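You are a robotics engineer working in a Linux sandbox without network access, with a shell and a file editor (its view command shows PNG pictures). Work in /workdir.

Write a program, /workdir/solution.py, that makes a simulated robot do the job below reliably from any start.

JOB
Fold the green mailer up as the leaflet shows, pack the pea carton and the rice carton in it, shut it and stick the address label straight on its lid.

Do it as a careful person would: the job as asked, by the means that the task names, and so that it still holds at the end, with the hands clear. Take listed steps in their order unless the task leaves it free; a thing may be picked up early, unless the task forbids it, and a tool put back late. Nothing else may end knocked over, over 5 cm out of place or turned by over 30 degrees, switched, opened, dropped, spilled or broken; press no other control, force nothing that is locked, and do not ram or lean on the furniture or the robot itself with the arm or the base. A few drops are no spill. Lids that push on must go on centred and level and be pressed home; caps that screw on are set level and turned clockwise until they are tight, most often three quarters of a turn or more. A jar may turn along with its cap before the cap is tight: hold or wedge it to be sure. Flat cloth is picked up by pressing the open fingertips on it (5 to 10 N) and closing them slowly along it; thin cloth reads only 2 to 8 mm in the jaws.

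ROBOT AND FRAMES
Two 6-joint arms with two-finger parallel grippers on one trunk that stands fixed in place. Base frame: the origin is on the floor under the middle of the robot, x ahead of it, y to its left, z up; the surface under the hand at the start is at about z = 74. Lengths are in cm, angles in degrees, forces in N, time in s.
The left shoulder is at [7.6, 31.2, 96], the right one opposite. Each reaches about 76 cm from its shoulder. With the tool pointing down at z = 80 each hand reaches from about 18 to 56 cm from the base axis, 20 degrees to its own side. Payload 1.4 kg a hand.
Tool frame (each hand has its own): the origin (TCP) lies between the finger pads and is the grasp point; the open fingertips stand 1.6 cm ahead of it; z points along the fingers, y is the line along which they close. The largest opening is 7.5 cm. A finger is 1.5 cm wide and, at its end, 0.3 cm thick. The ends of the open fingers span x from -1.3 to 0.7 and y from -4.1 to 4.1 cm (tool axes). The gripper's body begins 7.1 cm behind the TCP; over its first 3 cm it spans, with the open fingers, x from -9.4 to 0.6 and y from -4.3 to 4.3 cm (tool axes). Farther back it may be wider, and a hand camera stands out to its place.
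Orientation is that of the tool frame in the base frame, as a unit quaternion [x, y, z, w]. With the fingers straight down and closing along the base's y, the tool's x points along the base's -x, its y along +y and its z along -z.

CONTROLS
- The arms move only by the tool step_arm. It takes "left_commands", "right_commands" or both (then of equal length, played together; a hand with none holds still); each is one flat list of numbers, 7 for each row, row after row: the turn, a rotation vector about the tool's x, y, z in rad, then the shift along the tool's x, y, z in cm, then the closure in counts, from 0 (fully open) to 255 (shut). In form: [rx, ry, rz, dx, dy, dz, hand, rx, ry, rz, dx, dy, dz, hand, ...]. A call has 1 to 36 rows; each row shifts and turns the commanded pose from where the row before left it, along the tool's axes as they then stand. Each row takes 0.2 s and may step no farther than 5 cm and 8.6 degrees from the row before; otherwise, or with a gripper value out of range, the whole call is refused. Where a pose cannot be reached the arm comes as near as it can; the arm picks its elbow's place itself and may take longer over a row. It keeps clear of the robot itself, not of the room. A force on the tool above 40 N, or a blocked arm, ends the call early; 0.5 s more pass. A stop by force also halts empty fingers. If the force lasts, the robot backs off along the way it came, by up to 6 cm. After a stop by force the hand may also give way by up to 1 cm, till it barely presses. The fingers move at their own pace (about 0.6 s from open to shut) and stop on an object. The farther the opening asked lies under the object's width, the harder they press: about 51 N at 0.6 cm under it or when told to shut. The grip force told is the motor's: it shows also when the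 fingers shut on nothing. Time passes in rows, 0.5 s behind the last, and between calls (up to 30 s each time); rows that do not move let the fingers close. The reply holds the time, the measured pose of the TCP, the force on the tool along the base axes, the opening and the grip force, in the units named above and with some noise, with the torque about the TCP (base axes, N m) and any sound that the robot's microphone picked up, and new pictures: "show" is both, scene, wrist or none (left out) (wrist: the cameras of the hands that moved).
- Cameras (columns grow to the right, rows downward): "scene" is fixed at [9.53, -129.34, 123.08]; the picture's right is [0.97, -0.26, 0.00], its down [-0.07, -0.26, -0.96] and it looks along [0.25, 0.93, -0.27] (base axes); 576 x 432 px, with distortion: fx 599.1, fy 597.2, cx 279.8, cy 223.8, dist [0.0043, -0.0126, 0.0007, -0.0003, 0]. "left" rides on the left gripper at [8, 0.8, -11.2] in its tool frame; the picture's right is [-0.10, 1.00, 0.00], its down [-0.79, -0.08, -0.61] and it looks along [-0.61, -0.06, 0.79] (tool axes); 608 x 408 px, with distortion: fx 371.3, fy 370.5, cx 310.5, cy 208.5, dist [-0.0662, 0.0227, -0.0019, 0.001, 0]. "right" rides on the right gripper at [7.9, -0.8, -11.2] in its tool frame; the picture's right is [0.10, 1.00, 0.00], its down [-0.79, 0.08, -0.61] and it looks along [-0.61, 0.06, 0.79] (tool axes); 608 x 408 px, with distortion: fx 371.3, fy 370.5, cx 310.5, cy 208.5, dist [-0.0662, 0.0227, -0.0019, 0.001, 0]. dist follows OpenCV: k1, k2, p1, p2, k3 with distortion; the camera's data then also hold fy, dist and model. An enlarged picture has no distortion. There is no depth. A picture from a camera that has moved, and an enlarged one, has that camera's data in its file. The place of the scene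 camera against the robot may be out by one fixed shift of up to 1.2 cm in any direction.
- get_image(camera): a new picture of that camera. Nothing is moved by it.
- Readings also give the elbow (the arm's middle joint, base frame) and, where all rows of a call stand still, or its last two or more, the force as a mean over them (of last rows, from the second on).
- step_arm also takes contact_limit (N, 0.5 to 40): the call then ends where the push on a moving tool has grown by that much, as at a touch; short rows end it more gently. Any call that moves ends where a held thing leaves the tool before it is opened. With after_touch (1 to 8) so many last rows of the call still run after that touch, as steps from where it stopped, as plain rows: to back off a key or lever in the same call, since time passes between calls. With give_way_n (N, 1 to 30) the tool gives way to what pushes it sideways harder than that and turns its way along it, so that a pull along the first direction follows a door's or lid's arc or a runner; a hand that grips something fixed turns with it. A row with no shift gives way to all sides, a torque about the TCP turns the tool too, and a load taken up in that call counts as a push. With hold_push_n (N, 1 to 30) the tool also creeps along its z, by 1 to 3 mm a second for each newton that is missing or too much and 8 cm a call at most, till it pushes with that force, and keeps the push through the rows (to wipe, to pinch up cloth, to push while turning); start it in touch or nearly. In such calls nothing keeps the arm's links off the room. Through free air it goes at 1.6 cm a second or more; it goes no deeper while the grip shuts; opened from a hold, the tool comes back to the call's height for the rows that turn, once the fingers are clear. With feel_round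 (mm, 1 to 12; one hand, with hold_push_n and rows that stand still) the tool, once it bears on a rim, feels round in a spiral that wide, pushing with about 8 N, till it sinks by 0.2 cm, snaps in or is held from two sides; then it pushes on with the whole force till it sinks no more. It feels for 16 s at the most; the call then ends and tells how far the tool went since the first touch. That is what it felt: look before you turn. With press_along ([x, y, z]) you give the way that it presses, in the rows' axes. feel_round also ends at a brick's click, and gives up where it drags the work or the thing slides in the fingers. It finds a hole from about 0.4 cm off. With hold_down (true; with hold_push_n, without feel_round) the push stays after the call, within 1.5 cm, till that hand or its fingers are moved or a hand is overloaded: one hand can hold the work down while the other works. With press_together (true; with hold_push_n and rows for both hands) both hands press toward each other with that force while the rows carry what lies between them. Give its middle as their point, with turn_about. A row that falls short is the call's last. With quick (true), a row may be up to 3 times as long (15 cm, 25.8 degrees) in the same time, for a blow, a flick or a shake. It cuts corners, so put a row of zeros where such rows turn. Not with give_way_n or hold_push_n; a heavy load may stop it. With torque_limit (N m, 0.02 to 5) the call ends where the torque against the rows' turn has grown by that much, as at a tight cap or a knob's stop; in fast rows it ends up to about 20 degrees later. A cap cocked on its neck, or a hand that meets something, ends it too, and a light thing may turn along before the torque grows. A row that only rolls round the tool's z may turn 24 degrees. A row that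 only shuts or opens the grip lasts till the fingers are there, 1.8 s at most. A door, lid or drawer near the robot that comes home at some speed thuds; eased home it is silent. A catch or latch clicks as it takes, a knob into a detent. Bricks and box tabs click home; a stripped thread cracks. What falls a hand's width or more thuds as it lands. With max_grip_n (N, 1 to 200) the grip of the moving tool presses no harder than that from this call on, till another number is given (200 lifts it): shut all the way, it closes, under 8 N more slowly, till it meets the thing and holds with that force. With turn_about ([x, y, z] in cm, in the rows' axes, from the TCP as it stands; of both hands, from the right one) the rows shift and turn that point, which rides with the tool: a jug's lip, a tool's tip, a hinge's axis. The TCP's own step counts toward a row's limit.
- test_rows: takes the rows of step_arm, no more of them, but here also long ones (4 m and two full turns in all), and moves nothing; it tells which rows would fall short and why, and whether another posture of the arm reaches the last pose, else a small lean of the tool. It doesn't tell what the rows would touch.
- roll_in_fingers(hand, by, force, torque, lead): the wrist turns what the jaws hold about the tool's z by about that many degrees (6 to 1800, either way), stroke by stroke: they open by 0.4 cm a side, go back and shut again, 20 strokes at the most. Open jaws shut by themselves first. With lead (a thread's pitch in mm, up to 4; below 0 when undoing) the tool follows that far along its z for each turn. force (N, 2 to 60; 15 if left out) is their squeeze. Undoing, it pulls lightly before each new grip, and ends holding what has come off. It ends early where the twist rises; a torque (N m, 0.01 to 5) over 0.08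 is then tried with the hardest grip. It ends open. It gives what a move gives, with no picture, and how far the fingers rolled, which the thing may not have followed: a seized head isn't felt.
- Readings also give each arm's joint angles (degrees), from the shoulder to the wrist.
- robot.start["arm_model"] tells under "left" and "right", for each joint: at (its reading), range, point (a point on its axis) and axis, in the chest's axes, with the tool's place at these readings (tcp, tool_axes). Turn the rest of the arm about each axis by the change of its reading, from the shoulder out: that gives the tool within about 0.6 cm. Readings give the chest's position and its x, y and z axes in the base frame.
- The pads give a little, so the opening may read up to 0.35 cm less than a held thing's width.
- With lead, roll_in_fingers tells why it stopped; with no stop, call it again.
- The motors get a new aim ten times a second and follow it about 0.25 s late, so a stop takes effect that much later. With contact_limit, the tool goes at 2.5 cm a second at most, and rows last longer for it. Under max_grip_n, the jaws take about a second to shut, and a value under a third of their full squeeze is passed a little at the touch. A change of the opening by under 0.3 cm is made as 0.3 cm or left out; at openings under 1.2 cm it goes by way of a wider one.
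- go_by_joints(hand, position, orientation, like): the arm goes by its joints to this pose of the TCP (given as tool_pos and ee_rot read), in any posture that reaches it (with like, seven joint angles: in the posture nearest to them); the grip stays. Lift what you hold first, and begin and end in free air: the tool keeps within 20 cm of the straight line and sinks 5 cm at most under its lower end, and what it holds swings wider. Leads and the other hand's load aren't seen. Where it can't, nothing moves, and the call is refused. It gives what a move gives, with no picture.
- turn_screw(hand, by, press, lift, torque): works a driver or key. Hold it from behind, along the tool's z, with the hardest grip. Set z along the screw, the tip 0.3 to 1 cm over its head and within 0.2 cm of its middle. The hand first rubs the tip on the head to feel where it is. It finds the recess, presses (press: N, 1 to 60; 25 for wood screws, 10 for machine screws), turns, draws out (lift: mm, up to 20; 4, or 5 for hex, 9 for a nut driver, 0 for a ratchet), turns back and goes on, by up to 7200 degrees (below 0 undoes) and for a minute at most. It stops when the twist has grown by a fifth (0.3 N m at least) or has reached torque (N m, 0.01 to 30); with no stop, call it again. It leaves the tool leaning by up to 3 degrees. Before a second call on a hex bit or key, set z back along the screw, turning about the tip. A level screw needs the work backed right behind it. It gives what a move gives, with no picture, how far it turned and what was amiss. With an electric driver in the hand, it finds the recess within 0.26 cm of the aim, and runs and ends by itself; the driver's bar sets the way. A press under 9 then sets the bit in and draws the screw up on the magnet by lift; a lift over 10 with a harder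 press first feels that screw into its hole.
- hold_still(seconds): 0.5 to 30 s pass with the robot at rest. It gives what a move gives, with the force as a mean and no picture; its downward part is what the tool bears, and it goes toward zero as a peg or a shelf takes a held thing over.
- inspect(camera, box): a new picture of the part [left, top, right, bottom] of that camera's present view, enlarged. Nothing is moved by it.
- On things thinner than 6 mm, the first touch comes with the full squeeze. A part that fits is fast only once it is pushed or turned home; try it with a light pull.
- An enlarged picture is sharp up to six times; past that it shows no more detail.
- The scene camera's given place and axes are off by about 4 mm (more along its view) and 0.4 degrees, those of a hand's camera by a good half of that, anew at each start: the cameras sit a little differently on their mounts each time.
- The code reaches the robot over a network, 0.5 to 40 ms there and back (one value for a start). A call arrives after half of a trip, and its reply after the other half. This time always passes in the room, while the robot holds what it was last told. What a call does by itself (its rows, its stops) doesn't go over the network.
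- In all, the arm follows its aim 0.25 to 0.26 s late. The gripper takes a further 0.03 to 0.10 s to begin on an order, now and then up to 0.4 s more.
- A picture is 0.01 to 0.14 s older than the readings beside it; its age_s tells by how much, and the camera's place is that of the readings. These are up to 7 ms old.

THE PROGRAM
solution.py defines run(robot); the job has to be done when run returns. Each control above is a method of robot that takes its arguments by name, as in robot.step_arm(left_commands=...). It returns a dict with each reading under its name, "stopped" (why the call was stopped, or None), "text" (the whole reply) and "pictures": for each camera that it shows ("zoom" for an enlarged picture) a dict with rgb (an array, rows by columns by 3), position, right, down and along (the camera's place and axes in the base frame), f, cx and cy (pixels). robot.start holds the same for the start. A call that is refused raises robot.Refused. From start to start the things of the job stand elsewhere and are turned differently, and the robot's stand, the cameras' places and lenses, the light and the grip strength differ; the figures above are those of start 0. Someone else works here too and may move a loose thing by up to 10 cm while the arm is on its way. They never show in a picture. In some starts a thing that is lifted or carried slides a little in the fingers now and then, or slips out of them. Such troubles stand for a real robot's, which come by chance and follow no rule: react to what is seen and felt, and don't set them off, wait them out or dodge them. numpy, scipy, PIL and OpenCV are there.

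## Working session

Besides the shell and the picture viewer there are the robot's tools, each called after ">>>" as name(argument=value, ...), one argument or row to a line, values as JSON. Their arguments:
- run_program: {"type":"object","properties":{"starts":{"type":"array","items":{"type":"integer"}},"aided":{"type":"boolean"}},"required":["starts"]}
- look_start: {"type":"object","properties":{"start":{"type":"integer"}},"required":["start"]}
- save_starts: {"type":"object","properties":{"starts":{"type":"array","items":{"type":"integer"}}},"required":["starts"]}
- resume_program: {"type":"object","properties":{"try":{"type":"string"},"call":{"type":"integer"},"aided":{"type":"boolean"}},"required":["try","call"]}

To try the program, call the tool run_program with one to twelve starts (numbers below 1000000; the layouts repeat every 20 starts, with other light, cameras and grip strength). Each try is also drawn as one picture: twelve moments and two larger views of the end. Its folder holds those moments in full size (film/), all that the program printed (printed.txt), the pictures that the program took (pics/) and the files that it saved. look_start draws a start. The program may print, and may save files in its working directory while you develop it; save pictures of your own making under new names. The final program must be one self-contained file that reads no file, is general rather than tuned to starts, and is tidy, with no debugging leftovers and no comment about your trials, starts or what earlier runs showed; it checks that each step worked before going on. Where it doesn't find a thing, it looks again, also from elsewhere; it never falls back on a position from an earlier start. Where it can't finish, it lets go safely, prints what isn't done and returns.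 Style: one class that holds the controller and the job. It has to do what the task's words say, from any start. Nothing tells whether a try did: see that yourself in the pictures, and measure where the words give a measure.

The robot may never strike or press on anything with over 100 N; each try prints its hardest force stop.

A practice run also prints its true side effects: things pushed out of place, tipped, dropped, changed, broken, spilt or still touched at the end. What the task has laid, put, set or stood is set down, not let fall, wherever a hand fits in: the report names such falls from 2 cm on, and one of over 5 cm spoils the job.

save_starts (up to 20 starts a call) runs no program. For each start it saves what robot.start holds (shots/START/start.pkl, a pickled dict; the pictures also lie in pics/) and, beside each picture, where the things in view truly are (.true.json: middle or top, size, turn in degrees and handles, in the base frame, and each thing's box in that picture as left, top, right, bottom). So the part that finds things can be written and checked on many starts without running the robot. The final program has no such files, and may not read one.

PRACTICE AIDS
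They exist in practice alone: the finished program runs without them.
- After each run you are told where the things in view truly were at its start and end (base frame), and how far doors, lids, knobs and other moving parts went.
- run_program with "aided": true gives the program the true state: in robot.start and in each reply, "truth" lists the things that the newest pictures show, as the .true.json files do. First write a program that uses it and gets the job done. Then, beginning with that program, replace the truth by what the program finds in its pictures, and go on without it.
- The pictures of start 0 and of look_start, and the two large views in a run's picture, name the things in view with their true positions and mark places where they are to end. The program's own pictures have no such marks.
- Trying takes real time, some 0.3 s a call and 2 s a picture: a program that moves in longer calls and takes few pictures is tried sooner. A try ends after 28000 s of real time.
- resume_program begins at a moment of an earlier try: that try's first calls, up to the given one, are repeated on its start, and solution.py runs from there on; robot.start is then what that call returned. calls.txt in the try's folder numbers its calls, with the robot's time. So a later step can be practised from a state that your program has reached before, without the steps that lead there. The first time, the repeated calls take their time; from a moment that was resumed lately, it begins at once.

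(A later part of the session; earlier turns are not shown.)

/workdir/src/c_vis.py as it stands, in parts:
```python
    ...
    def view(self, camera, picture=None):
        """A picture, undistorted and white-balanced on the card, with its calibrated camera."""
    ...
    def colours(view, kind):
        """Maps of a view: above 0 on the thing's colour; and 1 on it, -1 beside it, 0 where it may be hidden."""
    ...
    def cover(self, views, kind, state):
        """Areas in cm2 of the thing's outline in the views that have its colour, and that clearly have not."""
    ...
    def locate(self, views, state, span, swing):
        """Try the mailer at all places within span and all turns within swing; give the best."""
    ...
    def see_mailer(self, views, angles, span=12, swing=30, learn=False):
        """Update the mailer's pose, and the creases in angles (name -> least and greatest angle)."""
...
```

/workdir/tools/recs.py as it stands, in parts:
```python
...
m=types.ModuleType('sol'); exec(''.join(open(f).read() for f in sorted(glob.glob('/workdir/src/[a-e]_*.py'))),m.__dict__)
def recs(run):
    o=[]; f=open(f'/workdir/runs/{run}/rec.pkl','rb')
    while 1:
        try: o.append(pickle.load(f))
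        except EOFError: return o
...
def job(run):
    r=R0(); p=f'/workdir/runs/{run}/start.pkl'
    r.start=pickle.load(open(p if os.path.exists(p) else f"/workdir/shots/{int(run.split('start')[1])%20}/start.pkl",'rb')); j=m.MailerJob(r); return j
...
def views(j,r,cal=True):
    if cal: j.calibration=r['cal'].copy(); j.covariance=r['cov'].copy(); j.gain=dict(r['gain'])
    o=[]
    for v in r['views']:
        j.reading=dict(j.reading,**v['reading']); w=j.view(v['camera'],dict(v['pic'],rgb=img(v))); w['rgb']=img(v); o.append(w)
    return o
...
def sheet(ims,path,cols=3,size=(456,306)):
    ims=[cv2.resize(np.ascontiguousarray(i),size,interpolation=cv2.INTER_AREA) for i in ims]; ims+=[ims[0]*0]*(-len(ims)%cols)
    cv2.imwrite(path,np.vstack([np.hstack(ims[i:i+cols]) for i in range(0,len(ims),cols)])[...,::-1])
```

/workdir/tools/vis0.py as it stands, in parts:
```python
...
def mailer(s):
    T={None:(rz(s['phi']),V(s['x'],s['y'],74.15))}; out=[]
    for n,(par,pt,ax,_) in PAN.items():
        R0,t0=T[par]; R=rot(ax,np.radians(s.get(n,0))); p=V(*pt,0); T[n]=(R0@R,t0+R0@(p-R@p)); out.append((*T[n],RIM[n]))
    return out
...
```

```bash
cd /workdir; cat tools/devtail.py tools/dry2.py tools/mk2.sh tools/recs.py tools/cal4.py tools/ed.py
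```

```text
import pickle, time, traceback
np.set_printoptions(precision=2, suppress=True, linewidth=200)
SHORT = {'front wall': 'front', 'back wall': 'back', 'tuck flap': 'flap', 'outer wall': 'wall', 'wall top': 'top', 'inner wall': 'inner', 'lid wing': 'wing'}
def abbr(n): return {'front': 'fw', 'back': 'bw', 'lid': 'lid', 'flap': 'tf'}.get(n) or ''.join(w[0] for w in n.replace('wing', 'G').split())
class Spy:
    def __init__(s, robot): s.r = robot; s.start = robot.start; s.Refused = robot.Refused; s.n = 0; s.T = {}; s.fresh = set(); s.take(robot.start); s.pic = None
    def take(s, r):
        for t in r.get('truth') or []: s.T[t['name']] = t; s.fresh.add(t['name'])
    def __getattr__(s, name):
        def call(**k):
            r = getattr(s.r, name)(**k); s.n += 1
            if name in ('get_image', 'inspect'): s.take(r); s.pic = list(r['pictures'].values())[0]
            else: s.fresh = set()
            return r
        return call
class Dev(MailerJob):
    SNAP = set()
    def __init__(s, robot):
        s.snaps = []; s.logf = open('log.txt', 'w'); s.nrec = 0; s.depth = 0; s.stepname = 'survey'; s.last_views = []; s.t0 = time.time(); s.rec = open('rec.pkl', 'wb')
        spy = Spy(robot); pickle.dump({k: v for k, v in robot.start.items() if k != 'truth'}, open('start.pkl', 'wb'))
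        if 'left_tool_pos' not in robot.start or 'pictures' not in robot.start or 'scene' not in robot.start['pictures']:
            r = spy.hold_still(seconds=0.5); p = spy.get_image(camera='scene'); spy.start = dict(robot.start, **{k: v for k, v in r.items() if k not in ('pictures', 'arm_model')}); spy.start['pictures'] = p['pictures']
        super().__init__(spy)
    def log(s, *a): print(f'[{s.robot.n}]', *a, file=s.logf, flush=True)
    def truth(s):
        T = s.robot.T; o = {}
        if 'green mailer' not in T: return None
        m = T['green mailer']; o = dict(x=m['centre'][0], y=m['centre'][1], yaw=(m['yaw'] + 270) % 360 - 180, tilt=m.get('tilt', 0))
        for n, t in T.items():
            if 'now' in t and n.startswith('green mailer '):
                k = n[13:]
                for a, b in SHORT.items(): k = k.replace(a, b)
                o[k] = t['now']; o[k + '?'] = n not in s.robot.fresh
        return o
    def angles(s):
        t = s.truth()
        return ' '.join(f"{abbr(k)}={t[k]:.0f}{'?' * t[k + '?']}" for k in PANELS if k in t and abs(t[k]) > 2.5) + f" | {t['x']} {t['y']} {t['yaw']:.0f}" if t else ''
    def view(s, camera, picture=None):
        v = super().view(camera, picture); p = picture or s.robot.pic; v['rgb'] = p['rgb']
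        v['rec'] = dict(camera=camera, pic={k: x for k, x in p.items() if k != 'rgb'}, jpg=cv2.imencode('.jpg', p['rgb'][..., ::-1], [1, 96])[1], reading={k: x for k, x in s.reading.items() if k.startswith(('left_', 'right_'))}, force={h: s.aim[h]['force'] for h in HANDS})
        return v
    def record(s, what, views, **k):
        pickle.dump(dict(what=what, step=s.stepname, n=s.robot.n, views=[v['rec'] for v in views], T=dict(s.robot.T), truth=s.truth(), cal=s.calibration, cov=s.covariance, gain=dict(s.gain), **k), s.rec); s.rec.flush()
    def see_mailer(s, views, angles, *a, **k):
        before = dict(s.mailer); s.record('mailer', views, angles=angles, a=a, k=k, before=before); ok = super().see_mailer(views, angles, *a, **k); t = s.truth(); m = s.mailer
        e = f"err {m['x'] - t['x']:.2f} {m['y'] - t['y']:.2f} {m['yaw'] - t['yaw']:.1f}" if t else f"at {m['x']:.1f} {m['y']:.1f} {m['yaw']:.1f}"
        s.log('LOOK', ok, e, ' '.join(f"{abbr(n)}={m.get(n, 0):.0f}~{s.doubt.get(n, 0):.0f}" for n in angles), '|| true', s.angles())
        if not k.get('learn'): s.shot(views[-1]['rgb'], s.stepname)
        return ok
    def see_thing(s, views, kind, guess, *a):
        r = super().see_thing(views, kind, guess, *a); s.record('thing', views, kind=kind, guess=guess, a=a); s.thing(kind, r); return r
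    def thing(s, kind, r):
        t = s.robot.T.get({'label': 'address label'}.get(kind, kind + ' carton'))
        if r and t:
            c = vec(r['x'], r['y'], TABLE + r['z']) + (kind == 'label') * (rz(r['yaw']) @ ry(r.get('pitch', 0)) @ vec(1.55, 0, 0))
            s.log('THING', kind, 'err', c - t['centre'], round((r['yaw'] - t['yaw'] - 90 * (kind == 'label') + 90) % 180 - 90, 1), 'true', t['centre'], t['yaw'], t.get('tilt'), {k: round(r[k], 1) for k in ('pitch', 'roll', 'bend') if k in r})
        else: s.log('THING', kind, r and {k: round(float(x), 1) for k, x in r.items()}, t and t['centre'])
    def fit(s, views, kind, state, free, learn=False):
        r = super().fit(views, kind, state, free, learn)
        if 'pitch' in free: s.record('held', views, kind=kind, guess=state, free=free); s.thing(kind, r[0]); s.log('  doubt', {k: round(x, 2) for k, x in r[1].items()}, r[2]); s.shot(views[0 if kind == 'label' else 1]['rgb'], 'held')
        return r
    def find_table_edge(s, views): x = super().find_table_edge(views); s.record('edge', views); s.log('EDGE', x); return x
    def move(s, work=(), other=(), **k):
        try: super().move(work, other, **k)
        finally:
            hs = [h for h in HANDS if k.get(h) or (work and h == s.work) or (other and h == s.other)]; fr = traceback.extract_stack(limit=3); tag = fr[-2].name if fr[-2].name not in ('both', 'press') else fr[-3].name + '.' + fr[-2].name
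            def one(h):
                want = s.local(h, s.aim[h]['place'] + s.aim[h]['axes'] @ s.aim[h]['offset']); F = s.local(h, s.origin + s.reading[h + '_wrist_force'])
                return f"{h[0].upper()}{np.round(s.tip(h), 1)} d{np.round(s.tip(h) - want, 1)} F{np.round(F).astype(int)} w{s.width(h):.2f} a{np.degrees(np.linalg.norm(rotvec(s.pose(h)[1] @ s.aim[h]['axes'].T))):.0f}"
            extra = [l[:110] for l in s.reading['text'].split('\n') if any(w in l for w in ('reach', 'short', 'heard', 'stopped', 'thud'))]
            s.log(' ', tag, *[one(h) for h in hs], *extra)
            if tag in s.SNAP: s.snap(tag)
    def snap(s, tag, size=20, camera='scene'):
        if camera == 'scene': s.zoom(s.origin + s.axes @ vec(0, 0, 5), size)
        else: s.robot.get_image(camera=camera)
        s.shot(s.robot.pic['rgb'], tag); s.log('SNAP', tag, s.angles())
    def shot(s, im, tag):
        im = cv2.resize(im, (384, 280), interpolation=cv2.INTER_AREA); im = (255 * (im / 255.) ** 0.75).astype('u1'); cv2.putText(im, f'{s.robot.n} {tag}', (5, 18), 0, 0.6, (255, 255, 0), 2)
        s.snaps.append(im); k = (len(s.snaps) - 1) // 20; ims = s.snaps[20 * k:]; ims = ims + [im * 0] * (-len(ims) % 5)
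        cv2.imwrite(f'sheet{k}.jpg', np.vstack([np.hstack(ims[i:i + 5]) for i in range(0, len(ims), 5)])[..., ::-1])
    def state(s): return dict(calibration=s.calibration.round(3).tolist(), spread=s.covariance.round(5).tolist(), gain={k: v.round(3).tolist() for k, v in s.gain.items()}, mailer={k: round(float(v), 2) for k, v in s.mailer.items()}, found={n: {k: round(float(v), 2) for k, v in f.items()} for n, f in s.found.items()}, edge=s.edge, work=s.work)
    def restore(s, d):
        s.calibration = vec(*d['calibration']); s.covariance = np.array(d['spread']) + 1e-4 * np.eye(len(SPREAD)); s.gain = {k: vec(*v) for k, v in d['gain'].items()}; s.mailer = d['mailer']; s.found = d['found']; s.edge = d['edge']; s.use(d['work']); s.set_frame(s.mailer)
        for h in HANDS: s.restart(h)
        s.resync()
    def succeeds(s, step, arguments, attempt):
        s.stepname = step.__name__ + ''.join(' ' + str(a)[0] for a in arguments[:1]); k = [(b, c) for a, b, c, d in MailerJob.steps(s)].index((step, arguments))
        if attempt == 0 and k == 0: s.log('CAL', s.calibration, '\n sd', np.sqrt(np.diag(s.covariance)))
        pickle.dump(dict(n=s.robot.n, k=k, attempt=attempt, state=s.state()), open(f'state{k}_{attempt}.pkl', 'wb')); s.log('STEP', k, s.stepname, attempt, 't', s.reading['clock'], 'real', round(time.time() - s.t0))
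        try: ok = step(*arguments, attempt)
        except (RuntimeError, s.robot.Refused) as e:
            s.log('RAISED', str(e)[:200]); s.snap('raised'); ok = False; s.retreat(); s.look()
        s.log('DONE' if ok else 'FAILED', s.stepname, s.angles())
        if not ok: print('FAILED', s.stepname, attempt, s.robot.n)
        return ok
    FIRST, LAST, TRIES = 0, 99, 9
    def steps(s): return [(a, b, c, min(d, s.TRIES + 2 * (b == s.place_blank))) for a, b, c, d in super().steps()[s.FIRST:s.LAST + 1]]
"""dry2.py layout [first last]: offline run of src/ with a kinematic robot and crude pictures"""
import sys,pickle,glob,types,os,time; sys.path.insert(0,'/workdir/tools')
import numpy as np, cv2
from body import *
from geo import truth,XE
from scipy.spatial import cKDTree
from blank import clouds
m=types.ModuleType('sol'); exec(''.join(open(f).read() for f in sorted(glob.glob('/workdir/src/[a-e]_*.py')))+open('/workdir/tools/devtail.py').read(),m.__dict__)
OLD={'front':'fw','back':'bw','lid':'lid','flap':'tf',**{f'{s} {a}':s[0]+b for s in ('left','right') for a,b in (('front ear','fe'),('back ear','be'),('wall','ow'),('top','wt'),('inner','iw'),('wing','lw'))}}
class Dry:
    class Refused(Exception): pass
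    def __init__(s,k):
        s.start=pickle.load(open(f'/workdir/shots/{k}/start.pkl','rb')); s.start.pop('truth',0); T=truth(k); s.xe=XE[k]; s.worst={}; s.t=0
        f=lambda t,d:dict(x=t['centre'][0],y=t['centre'][1],z=t['centre'][2]-74,yaw=t['yaw']+d)
        s.box=dict(f(T['green mailer'],90),z=0.15); s.th={'pea':f(T['pea carton'],0),'rice':f(T['rice carton'],0),'label':f(T['address label'],90)}; l=s.th['label']; l['x']-=1.55*m.cosd(l['yaw']); l['y']-=1.55*m.sind(l['yaw'])
        s.A={h:Arm(s.start,h) for h in ('left','right')}; s.q={h:a.q0 for h,a in s.A.items()}; s.w={h:7.5 for h in s.A}; s.held=None
        s.c={h:(np.array(s.start[h+'_tool_pos']),Rot.from_quat(s.start[h+'_ee_rot']).as_matrix()) for h in s.A}; s.c0=dict(s.c); s.real=dict(s.c); s.rq=dict(s.q)
        s.fing={h:cv2.morphologyEx((s.start['pictures'][h]['rgb'].astype(int)@[1,0,-1]<22).astype('u1')&(s.start['pictures'][h]['rgb'].astype(int)@[-1,1,0]<9)&(s.start['pictures'][h]['rgb'].max(-1)<115)&(np.arange(408)[:,None]>150),cv2.MORPH_OPEN,np.ones((5,5),'u1'))>0 for h in s.A}
    def reply(s):
        r=dict(s.start,text='heard: click',stopped=None,clock=s.t)
        for h in s.A:
            c=s.real[h]; r[h+'_tool_pos']=c[0]; r[h+'_ee_rot']=Rot.from_matrix(c[1]).as_quat(); r[h+'_width']=5.4 if s.held and s.held[0]!='label' and h=='left' else max(s.w[h],0.26); r[h+'_joint angles']=np.insert(np.degrees(s.rq[h]),2,0)
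        return r
    def render(s,p,h=None):
        j=s.job; K=np.array([[p['f'],0,p['cx']],[0,p['f'],p['cy']],[0,0,1]]); H,W=p['rgb'].shape[:2]; v=dict(lens=K,place=np.array(p['position']),pivot=np.array(p['position']),axes=np.array([p['right'],p['down'],p['along']]).T,light=np.zeros((H,W)))
        im=np.zeros((H,W,3),'u1')+np.array([150,140,125],'u1'); im[j.silhouette(v,[(np.eye(3),np.array([x,y,74]),m.face(m.rectangle(0,10,0,10))) for x in s.xe+np.arange(0,70,10) for y in range(-70,70,10) if ([x,y,74]-v['place'])@v['axes'][:,2]>12])>0]=(160,128,95)
        b=s.box if j.stepname=='survey' or j.stepname=='place_blank' and j.mailer['x']!=j.work_place()[0] and not getattr(s,'dragged',0) else j.mailer
        if b is j.mailer: s.dragged=1; s.box.update(getattr(s,'pos',None) or {k:b[k] for k in ('x','y','yaw')}); s.pos={k:s.box[k] for k in ('x','y','yaw')}
        im[j.silhouette(v,j.faces('mailer',dict(b,**getattr(s,'pos',{}))))>0]=(79,117,89)
        for k,c in (('pea',(205,195,170)),('rice',(200,165,60)),('label',(230,230,230))): im[j.silhouette(v,j.faces(k,s.th[k]))>0]=c
        if h and s.w[h]>7: im[s.fing[h]]=60
        return dict({k:x for k,x in p.items() if k not in('dist','fy')},rgb=im)
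    def get_image(s,camera):
        p=dict(s.start['pictures'][camera])
        if camera!='scene':
            (p0,R0),(p1,R1)=s.c0[camera],s.real[camera]; Q=R1@R0.T; p.update(position=p1+Q@(p['position']-p0),**{k:Q@p[k] for k in ('right','down','along')})
        return dict(pictures={camera:s.render(p,camera if camera!='scene' else None)})
    def inspect(s,camera,box):
        p=dict(s.start['pictures']['scene']); k=576/(box[2]-box[0]); p.update(f=p['f']*k,cx=(p['cx']-box[0])*k,cy=(p['cy']-box[1])*k); return dict(pictures={'zoom':s.render(p)})
    def hold_still(s,seconds): s.t+=seconds; return s.reply()
    def go_by_joints(s,hand,position,orientation,like): s.c[hand]=(np.array(position),Rot.from_quat(orientation).as_matrix()); s.t+=1; return s.reply()
    def note(s,key,v,lim,txt):
        if v<lim and v<s.worst.get(key,(1e9,))[0]: s.worst[key]=(v,txt)
    def step_arm(s,left_commands=None,right_commands=None,**k):
        rows={h:np.reshape(v,(-1,7)) for h,v in (('left',left_commands),('right',right_commands)) if v}; n=len(next(iter(rows.values()))); s.t+=0.2*n+0.5; j=s.job
        for i in range(n):
            for h,v in rows.items():
                assert np.linalg.norm(v[i,3:6])<=5 and np.linalg.norm(v[i,:3])<=0.15 and 0<=v[i,6]<=255
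                p,R=s.c[h]; s.c[h]=(p+R@v[i,3:6],R@Rot.from_rotvec(v[i,:3]).as_matrix()); s.w[h]=7.5*(1-v[i,6]/255); q=s.q[h]
                s.q[h],e,mm=s.A[h].ik(*s.c[h],q); s.note(h+' ik',-e,-0.15,f'r{i}'); s.note(h+' joint',mm.min(),1.2,f'j{mm.argmin()+1} r{i}'); d=np.degrees(abs(s.q[h]-q)); s.note(h+' speed',-d.max(),-17,f'j{d.argmax()+1} r{i}')
            if i%2 and i<n-1: continue
            S={h:spheres(s.A[h],s.q[h],s.w[h],h) for h in s.A}
            g=gap(*[{k:v for k,v in S[h].items() if k in('wrist','m5','m4','fore')} for h in S]); s.note('arms',g[0],3,g[1]+f' r{i}')
            for h in rows: g=boxgap(S[h],np.array([5,0,82.5]),np.eye(3),np.array([12,45,2.5]),('upper','fore')); s.note(h+' platform',g[0],1.2,g[1]+f' r{i}')
        for h in rows: s.rq[h]=j.joints[h]-j.zeros(h); s.real[h]=j.forward(h,s.rq[h])[:2]
        if s.held and s.w[s.held[1]]>0.5: s.held=None
        for k,t in s.th.items():
            h='right' if k=='label' else 'left'; p,R=s.real[h]; o=np.array([t['x'],t['y'],74+t['z']]); Q=m.rz(t['yaw'])@m.ry(t.get('pitch',0))@m.rx(t.get('roll',0))
            if s.held and s.held[0]==k:
                o=p+R@s.held[2]; t['yaw'],t['pitch'],t['roll']=Rot.from_matrix(R@s.held[3]).as_euler('ZYX',degrees=True); t.update(x=o[0],y=o[1],z=o[2]-74)
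            elif not s.held and h in rows and s.w[h]<0.1 and np.linalg.norm(p-o)<3.5 and j.stepname in('pack '+k[0],'stick_label'*(k=='label')): s.held=(k,h,R.T@(o-p),R.T@Q)
        return s.reply()
class Job(m.Dev):
    k=0
    def command(s,hand,goal):
        r=super().command(hand,goal); d=s.robot.r; d.gw[hand]=goal['width']; s.k+=1; p,R=s.forward(hand,s.joints[hand])[:2]
        d.note(hand+' short',-np.linalg.norm(p+s.height()-goal['place']),-0.5,'cm'); d.note(hand+' turn',-np.degrees(np.linalg.norm(m.rotvec(R@goal['axes'].T))),-3,'deg')
        if s.k%3==0:
            S={h:spheres(d.A[h],s.joints[h],d.gw[h],h) for h in d.A}; g=gap(*S.values()); d.note('touch',g[0],1.5,g[1])
            ang={OLD[k]:v for k,v in s.mailer.items() if k in OLD}; key=str({k:round(v) for k,v in ang.items()})
            if key!=getattr(s,'key',0): s.key=key; Cl=clouds(ang); s.names=sum([[n]*len(v) for n,v in Cl.items()],[]); s.tree=cKDTree(np.vstack(list(Cl.values())))
            for part,sp in S[hand].items():
                if part=='finger' and not s.free: continue
                dd,i=s.tree.query((sp[:,:3]-[s.mailer['x'],s.mailer['y'],74])@m.rz(s.mailer['yaw'])); dd=dd-sp[:,3]-0.15; jj=dd.argmin()
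                if s.free or CLOUD: d.note(hand[0].upper()+':'+s.names[i[jj]],dd[jj],0.7,part)
                d.note(hand[0].upper()+':table',(sp[:,2]-sp[:,3]).min()-74,0.7,part)
                l=d.th['label']; g=boxgap({part:sp},np.array([l['x'],l['y'],78.6])+m.rz(l['yaw'])@[5.25,0,0],m.rz(l['yaw']),np.array([6,6,3.8]))
                if l['z']>8 and not d.held: d.note('feeder',g[0],0.7,part)
        return r
    free=False
    def move(s,*a,**k):
        import traceback; fr=traceback.extract_stack(limit=4); s.free=any(f.name in('park','survey','look_down_at') for f in fr[-3:]); d=s.robot.r
        super().move(*a,**k)
        if d.worst: print(f' {s.stepname}/{fr[-2].name}:{fr[-2].lineno}','; '.join(f'{k} {v:.1f} {t}' for k,(v,t) in d.worst.items()))
        d.worst={}
CLOUD=os.environ.get('CLOUD')
os.makedirs(f'/tmp/dry{sys.argv[1]}',exist_ok=True); os.chdir(f'/tmp/dry{sys.argv[1]}')
d=Dry(int(sys.argv[1])); d.gw=dict(d.w); j=Job(d); d.job=j
for c in ('left','right','scene'): d.start['pictures'][c]=d.get_image(c)['pictures'][c]
if len(sys.argv)>2: j.LAST=int(sys.argv[2])
j.run(); print('t',round(d.t),'at',j.mailer['x'].round(1),j.mailer['y'].round(1))
#!/bin/bash
# mk2.sh final | mk2.sh dev "<statements on j>" | mk2.sh exp file
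cd /workdir
if [ $1 = final ]; then cat src/[a-e]_*.py src/z_run.py > solution.py
elif [ $1 = exp ]; then (cat src/[a-e]_*.py tools/devtail.py $2) > solution.py; else
(cat src/[a-e]_*.py tools/devtail.py; echo "def run(robot):"; echo "    j = Dev(robot)"; echo "    ${2:-pass}"; echo "    j.run(); j.log('END', j.reading['clock'])") > solution.py; fi
python3 -m pyflakes solution.py 2>/dev/null || python3 -c "import ast;ast.parse(open('solution.py').read())"
import sys,pickle,glob,types,re,os; sys.path.insert(0,'/workdir/tools')
import numpy as np, cv2
np.set_printoptions(precision=2,suppress=True,linewidth=200)
m=types.ModuleType('sol'); exec(''.join(open(f).read() for f in sorted(glob.glob('/workdir/src/[a-e]_*.py'))),m.__dict__)
def recs(run):
    o=[]; f=open(f'/workdir/runs/{run}/rec.pkl','rb')
    while 1:
        try: o.append(pickle.load(f))
        except EOFError: return o
class R0: 
    class Refused(Exception): pass
def job(run):
    r=R0(); p=f'/workdir/runs/{run}/start.pkl'
    r.start=pickle.load(open(p if os.path.exists(p) else f"/workdir/shots/{int(run.split('start')[1])%20}/start.pkl",'rb')); j=m.MailerJob(r); return j
def img(v): return cv2.imdecode(v['jpg'],1)[...,::-1]
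def views(j,r,cal=True):
    if cal: j.calibration=r['cal'].copy(); j.covariance=r['cov'].copy(); j.gain=dict(r['gain'])
    o=[]
    for v in r['views']:
        j.reading=dict(j.reading,**v['reading']); w=j.view(v['camera'],dict(v['pic'],rgb=img(v))); w['rgb']=img(v); o.append(w)
    return o
def und(v,rec):
    p=rec['pic']; im=img(rec)
    return cv2.undistort(im,v['lens'],np.array(p['dist'],float)) if np.any(p.get('dist',0)) else im.copy()
def draw(j,v,rec,kind,state,col=(255,0,255),im=None):
    im=und(v,rec) if im is None else im
    for a,o,f in j.faces(kind,state): cv2.polylines(im,[j.project(v,f[0]@a.T+o).astype('i4')],True,col,1)
    return im
def sheet(ims,path,cols=3,size=(456,306)):
    ims=[cv2.resize(np.ascontiguousarray(i),size,interpolation=cv2.INTER_AREA) for i in ims]; ims+=[ims[0]*0]*(-len(ims)%cols)
    cv2.imwrite(path,np.vstack([np.hstack(ims[i:i+cols]) for i in range(0,len(ims),cols)])[...,::-1])
from recs import *
from cal1 import campose
for run in sys.argv[1:]:
    j=job(run); R=recs(run); st=j.robot.start; j.mailer=dict(R[0]['before']); line=''
    for r in R:
        if r['what']=='mailer' and r['step']=='survey':
            v=views(j,r,False); ok=j.see_mailer(v,{},learn=True) or j.see_mailer(v,{},24,180,learn=True); t=r['truth']; line+=f"{int(ok)} {j.mailer['x']-t['x']:.2f} {j.mailer['y']-t['y']:.2f} {j.mailer['yaw']-t['yaw']:.1f} | "
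    print(run,line); print('  ',j.calibration[:6],j.calibration[15:21],j.calibration[30:33])
    for r in R:
        if r['what']=='edge': j.edge=j.find_table_edge(views(j,r,False)); print('   edge',j.edge)
        if r['what']=='thing':
            v=views(j,r,False); k=r['kind']; t=r['T'][{'label':'address label'}.get(k,k+' carton')]; o=[]
            for p in j.patches(v[0],k,r['guess']['z']):
                s=j.see_thing(v,k,p); c=s and m.vec(s['x'],s['y'],74+s['z'])+(k=='label')*m.rz(s['yaw'])@m.vec(1.55,0,0)
                o.append((m.vec(p['x'],p['y'])-t['centre'][:2],s and (c-t['centre'],round((s['yaw']-t['yaw']-90*(k=='label')+90)%180-90,1))))
            print('  ',k,*o)
    if os.path.exists('/workdir/runs/'+run.replace('069','070')):
        E=[]
        for r in recs(run.replace('070','069').replace('069','070')):
            if '1.5' in r['tag']: t=r['truth']; E.append([campose(j,v,dict(x=t['x'],y=t['y'],yaw=t['yaw'],z=.15))[0] for v in views(j,r,False)])
        print('   test mean',np.mean(E,0).ravel(),'\n   sd',np.std(E,0).ravel())
def sub(p,*pairs):
    p='/workdir/'+p; s=open(p).read()
    for a,b in pairs:
        assert s.count(a)==1,(p,a,s.count(a)); s=s.replace(a,b)
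    open(p,'w').write(s)
def cut(p,a,b,new):
    p='/workdir/'+p; s=open(p).read(); i=s.index(a); k=s.index(b,i) if b else len(s); open(p,'w').write(s[:i]+new+s[k:])
```

```bash
cd /workdir/tools; cat > /tmp/d113.py <<'E'
import sys; sys.path.insert(0,'/workdir/tools')
from recs import *
run='069_start113'; j=job(run); R=recs(run); st=j.robot.start
ims=[]
vs=[j.view(c,st['pictures'][c]) for c in m.SLOT]
for c,v in zip(m.SLOT,vs):
    im=st['pictures'][c]['rgb']; ims.append(im); e=j.colours(v,'mailer')[1]; ims.append(np.repeat((127+127*e).astype('u1')[...,None],3,2))
print(j.gain, j.locate(vs,j.mailer,24,180))
for r in R[:1]:
    vv=views(j,r,False)
    for v in vv: ims.append(v['rgb']); e=j.colours(v,'mailer')[1]; ims.append(np.repeat((127+127*e).astype('u1')[...,None],3,2))
    print(r['truth']['x'],r['truth']['y'],r['truth']['yaw'],r['before'])
sheet(ims,'/tmp/a.jpg',4,(380,255))
E
python3 /tmp/d113.py
```

```text
{'left': array([0.97, 1.  , 1.03]), 'right': array([0.96, 1.01, 1.03]), 'scene': array([1., 1., 1.])} {'x': np.float64(43.5), 'y': np.float64(-1.5), 'z': 0.15, 'yaw': np.float64(6.0)}
43.7 -0.7 3.0 {'x': np.float64(52.5), 'y': np.float64(4.5), 'z': 0.15, 'yaw': np.float64(-114.0)}
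```

View /tmp/a.jpg

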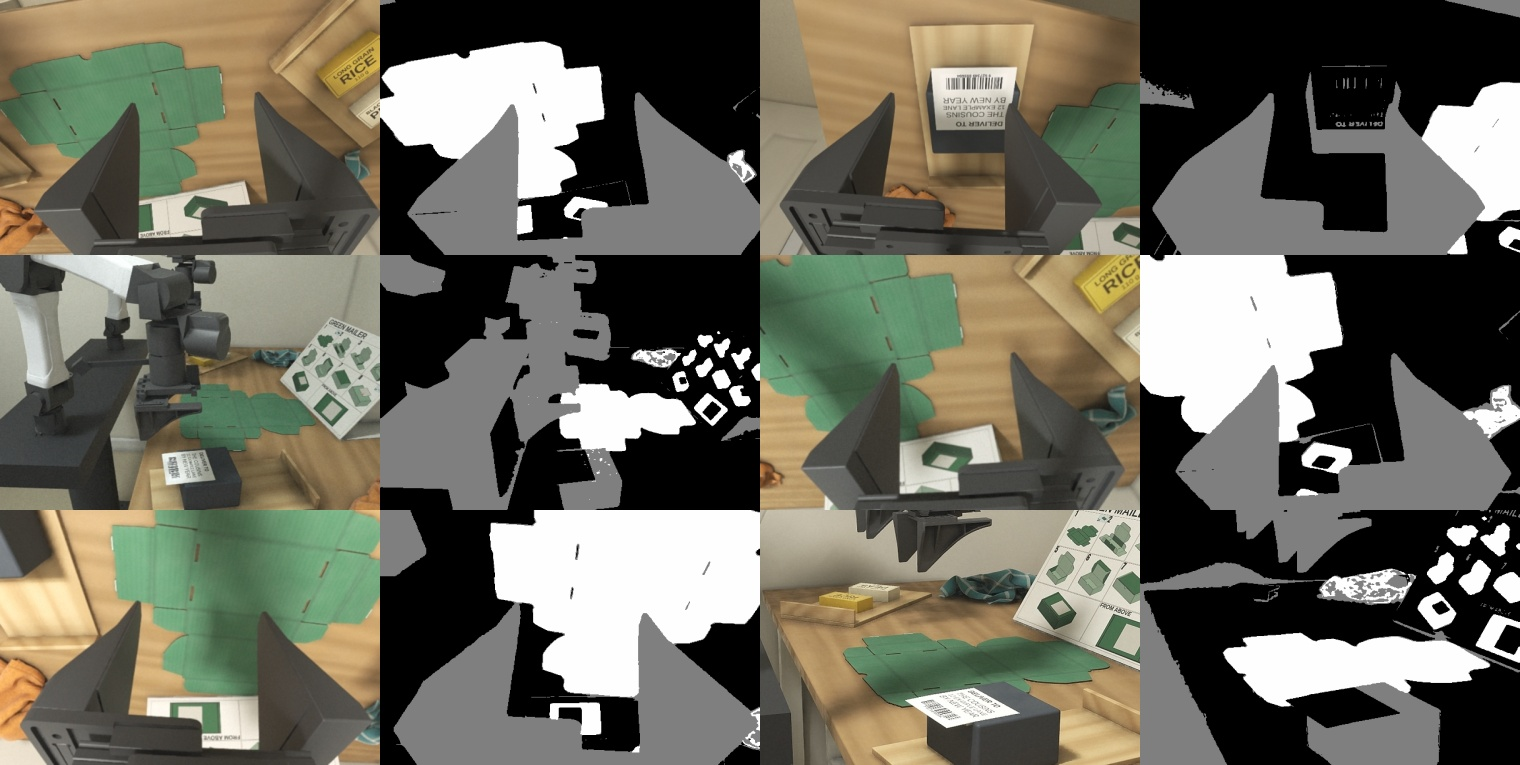

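```bash
cd /workdir/tools; cat > /tmp/d113.py <<'E'
import sys; sys.path.insert(0,'/workdir/tools')
from recs import *
for run in sys.argv[1:]:
  for init in (0,1):
    j=job(run); R=recs(run); st=j.robot.start
    vs=[j.view(c,st['pictures'][c]) for c in m.SLOT]
    j.mailer=j.locate(vs,j.mailer,24,180)
    if init: j.mailer=dict(j.mailer,x=j.mailer['x']+9,y=j.mailer['y']+5,yaw=j.mailer['yaw']-117)
    f0=j.fit
    def fit(*a,**k):
        r=f0(*a,**k); print('     fit',round(a[2]['x'],1),round(a[2]['y'],1),round(a[2]['yaw']),'->',round(r[0]['x'],1),round(r[0]['y'],1),round(r[0]['yaw']),r[2],j.cover(a[0],'mailer',r[0]).round()); return r
    j.fit=fit
    for r in [r for r in R if r['what']=='mailer' and r['step']=='survey'][:4]:
        v=views(j,r,False); ok=j.see_mailer(v,{},learn=True) or j.see_mailer(v,{},24,180,learn=True); t=r['truth']; print(run,init,ok,f"{j.mailer['x']-t['x']:.2f} {j.mailer['y']-t['y']:.2f} {j.mailer['yaw']-t['yaw']:.1f}")
E
python3 /tmp/d113.py 069_start113 069_start114
```

```text
     fit 43.5 -1.5 6 -> 43.6 -0.8 2 384 [2102.  132.]
069_start113 0 True -0.09 -0.08 -0.6
     fit 43.6 -0.8 2 -> 43.7 -0.5 3 310 [723.  54.]
069_start113 0 True 0.01 0.18 -0.5
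     fit 43.7 -0.5 3 -> 43.6 -0.6 3 386 [1666.   67.]
069_start113 0 True -0.09 0.05 -0.4
     fit 43.6 -0.6 3 -> 43.6 -0.8 2 432 [1937.   79.]
069_start113 0 True -0.09 -0.08 -0.5
     fit 52.5 3.5 -123 -> 52.7 3.7 -124 70 [2347.  244.]
     fit 52.5 3.5 -123 -> 52.7 3.7 -124 70 [2347.  244.]
069_start113 1 False 8.80 4.20 -114.0
     fit 52.5 5.0 -123 -> 52.7 4.0 -122 58 [794. 210.]
     fit 52.5 5.0 -123 -> 52.7 4.0 -122 58 [794. 210.]
069_start113 1 False 8.80 4.20 -114.0
     fit 52.5 5.0 -123 -> 52.8 3.8 -122 74 [1905.  228.]
     fit 52.5 3.5 -111 -> 52.5 3.4 -120 54 [1869.  233.]
069_start113 1 False 8.80 4.20 -114.0
     fit 52.5 3.5 -111 -> 51.4 1.8 -112 60 [1873.  235.]
     fit 52.5 3.5 -111 -> 51.4 1.8 -112 60 [1873.  235.]
069_start113 1 False 8.80 4.20 -114.0
     fit 37.5 16.5 -36 -> 36.1 14.9 -32 331 [1836.  104.]
069_start114 0 True -0.02 -0.18 -0.3
     fit 36.1 14.9 -32 -> 36.1 15.2 -32 242 [591.  52.]
069_start114 0 True -0.00 0.07 -0.2
     fit 36.1 15.2 -32 -> 36.0 15.1 -32 323 [1345.   52.]
069_start114 0 True -0.10 0.00 -0.2
     fit 36.0 15.1 -32 -> 36.2 15.1 -32 328 [1706.   52.]
069_start114 0 True 0.10 0.05 0.0
     fit 46.5 12.5 -159 -> 45.6 13.1 -157 47 [2116.  174.]
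     fit 36.0 14.0 -33 -> 36.1 14.9 -32 331 [1836.  103.]
069_start114 1 True -0.03 -0.18 -0.3
     fit 36.1 14.9 -32 -> 36.1 15.2 -32 242 [591.  52.]
069_start114 1 True -0.00 0.07 -0.2
     fit 36.1 15.2 -32 -> 36.0 15.1 -32 323 [1345.   52.]
069_start114 1 True -0.11 -0.00 -0.2
     fit 36.0 15.1 -32 -> 36.2 15.1 -32 327 [1706.   53.]
069_start114 1 True 0.10 0.04 0.0
```

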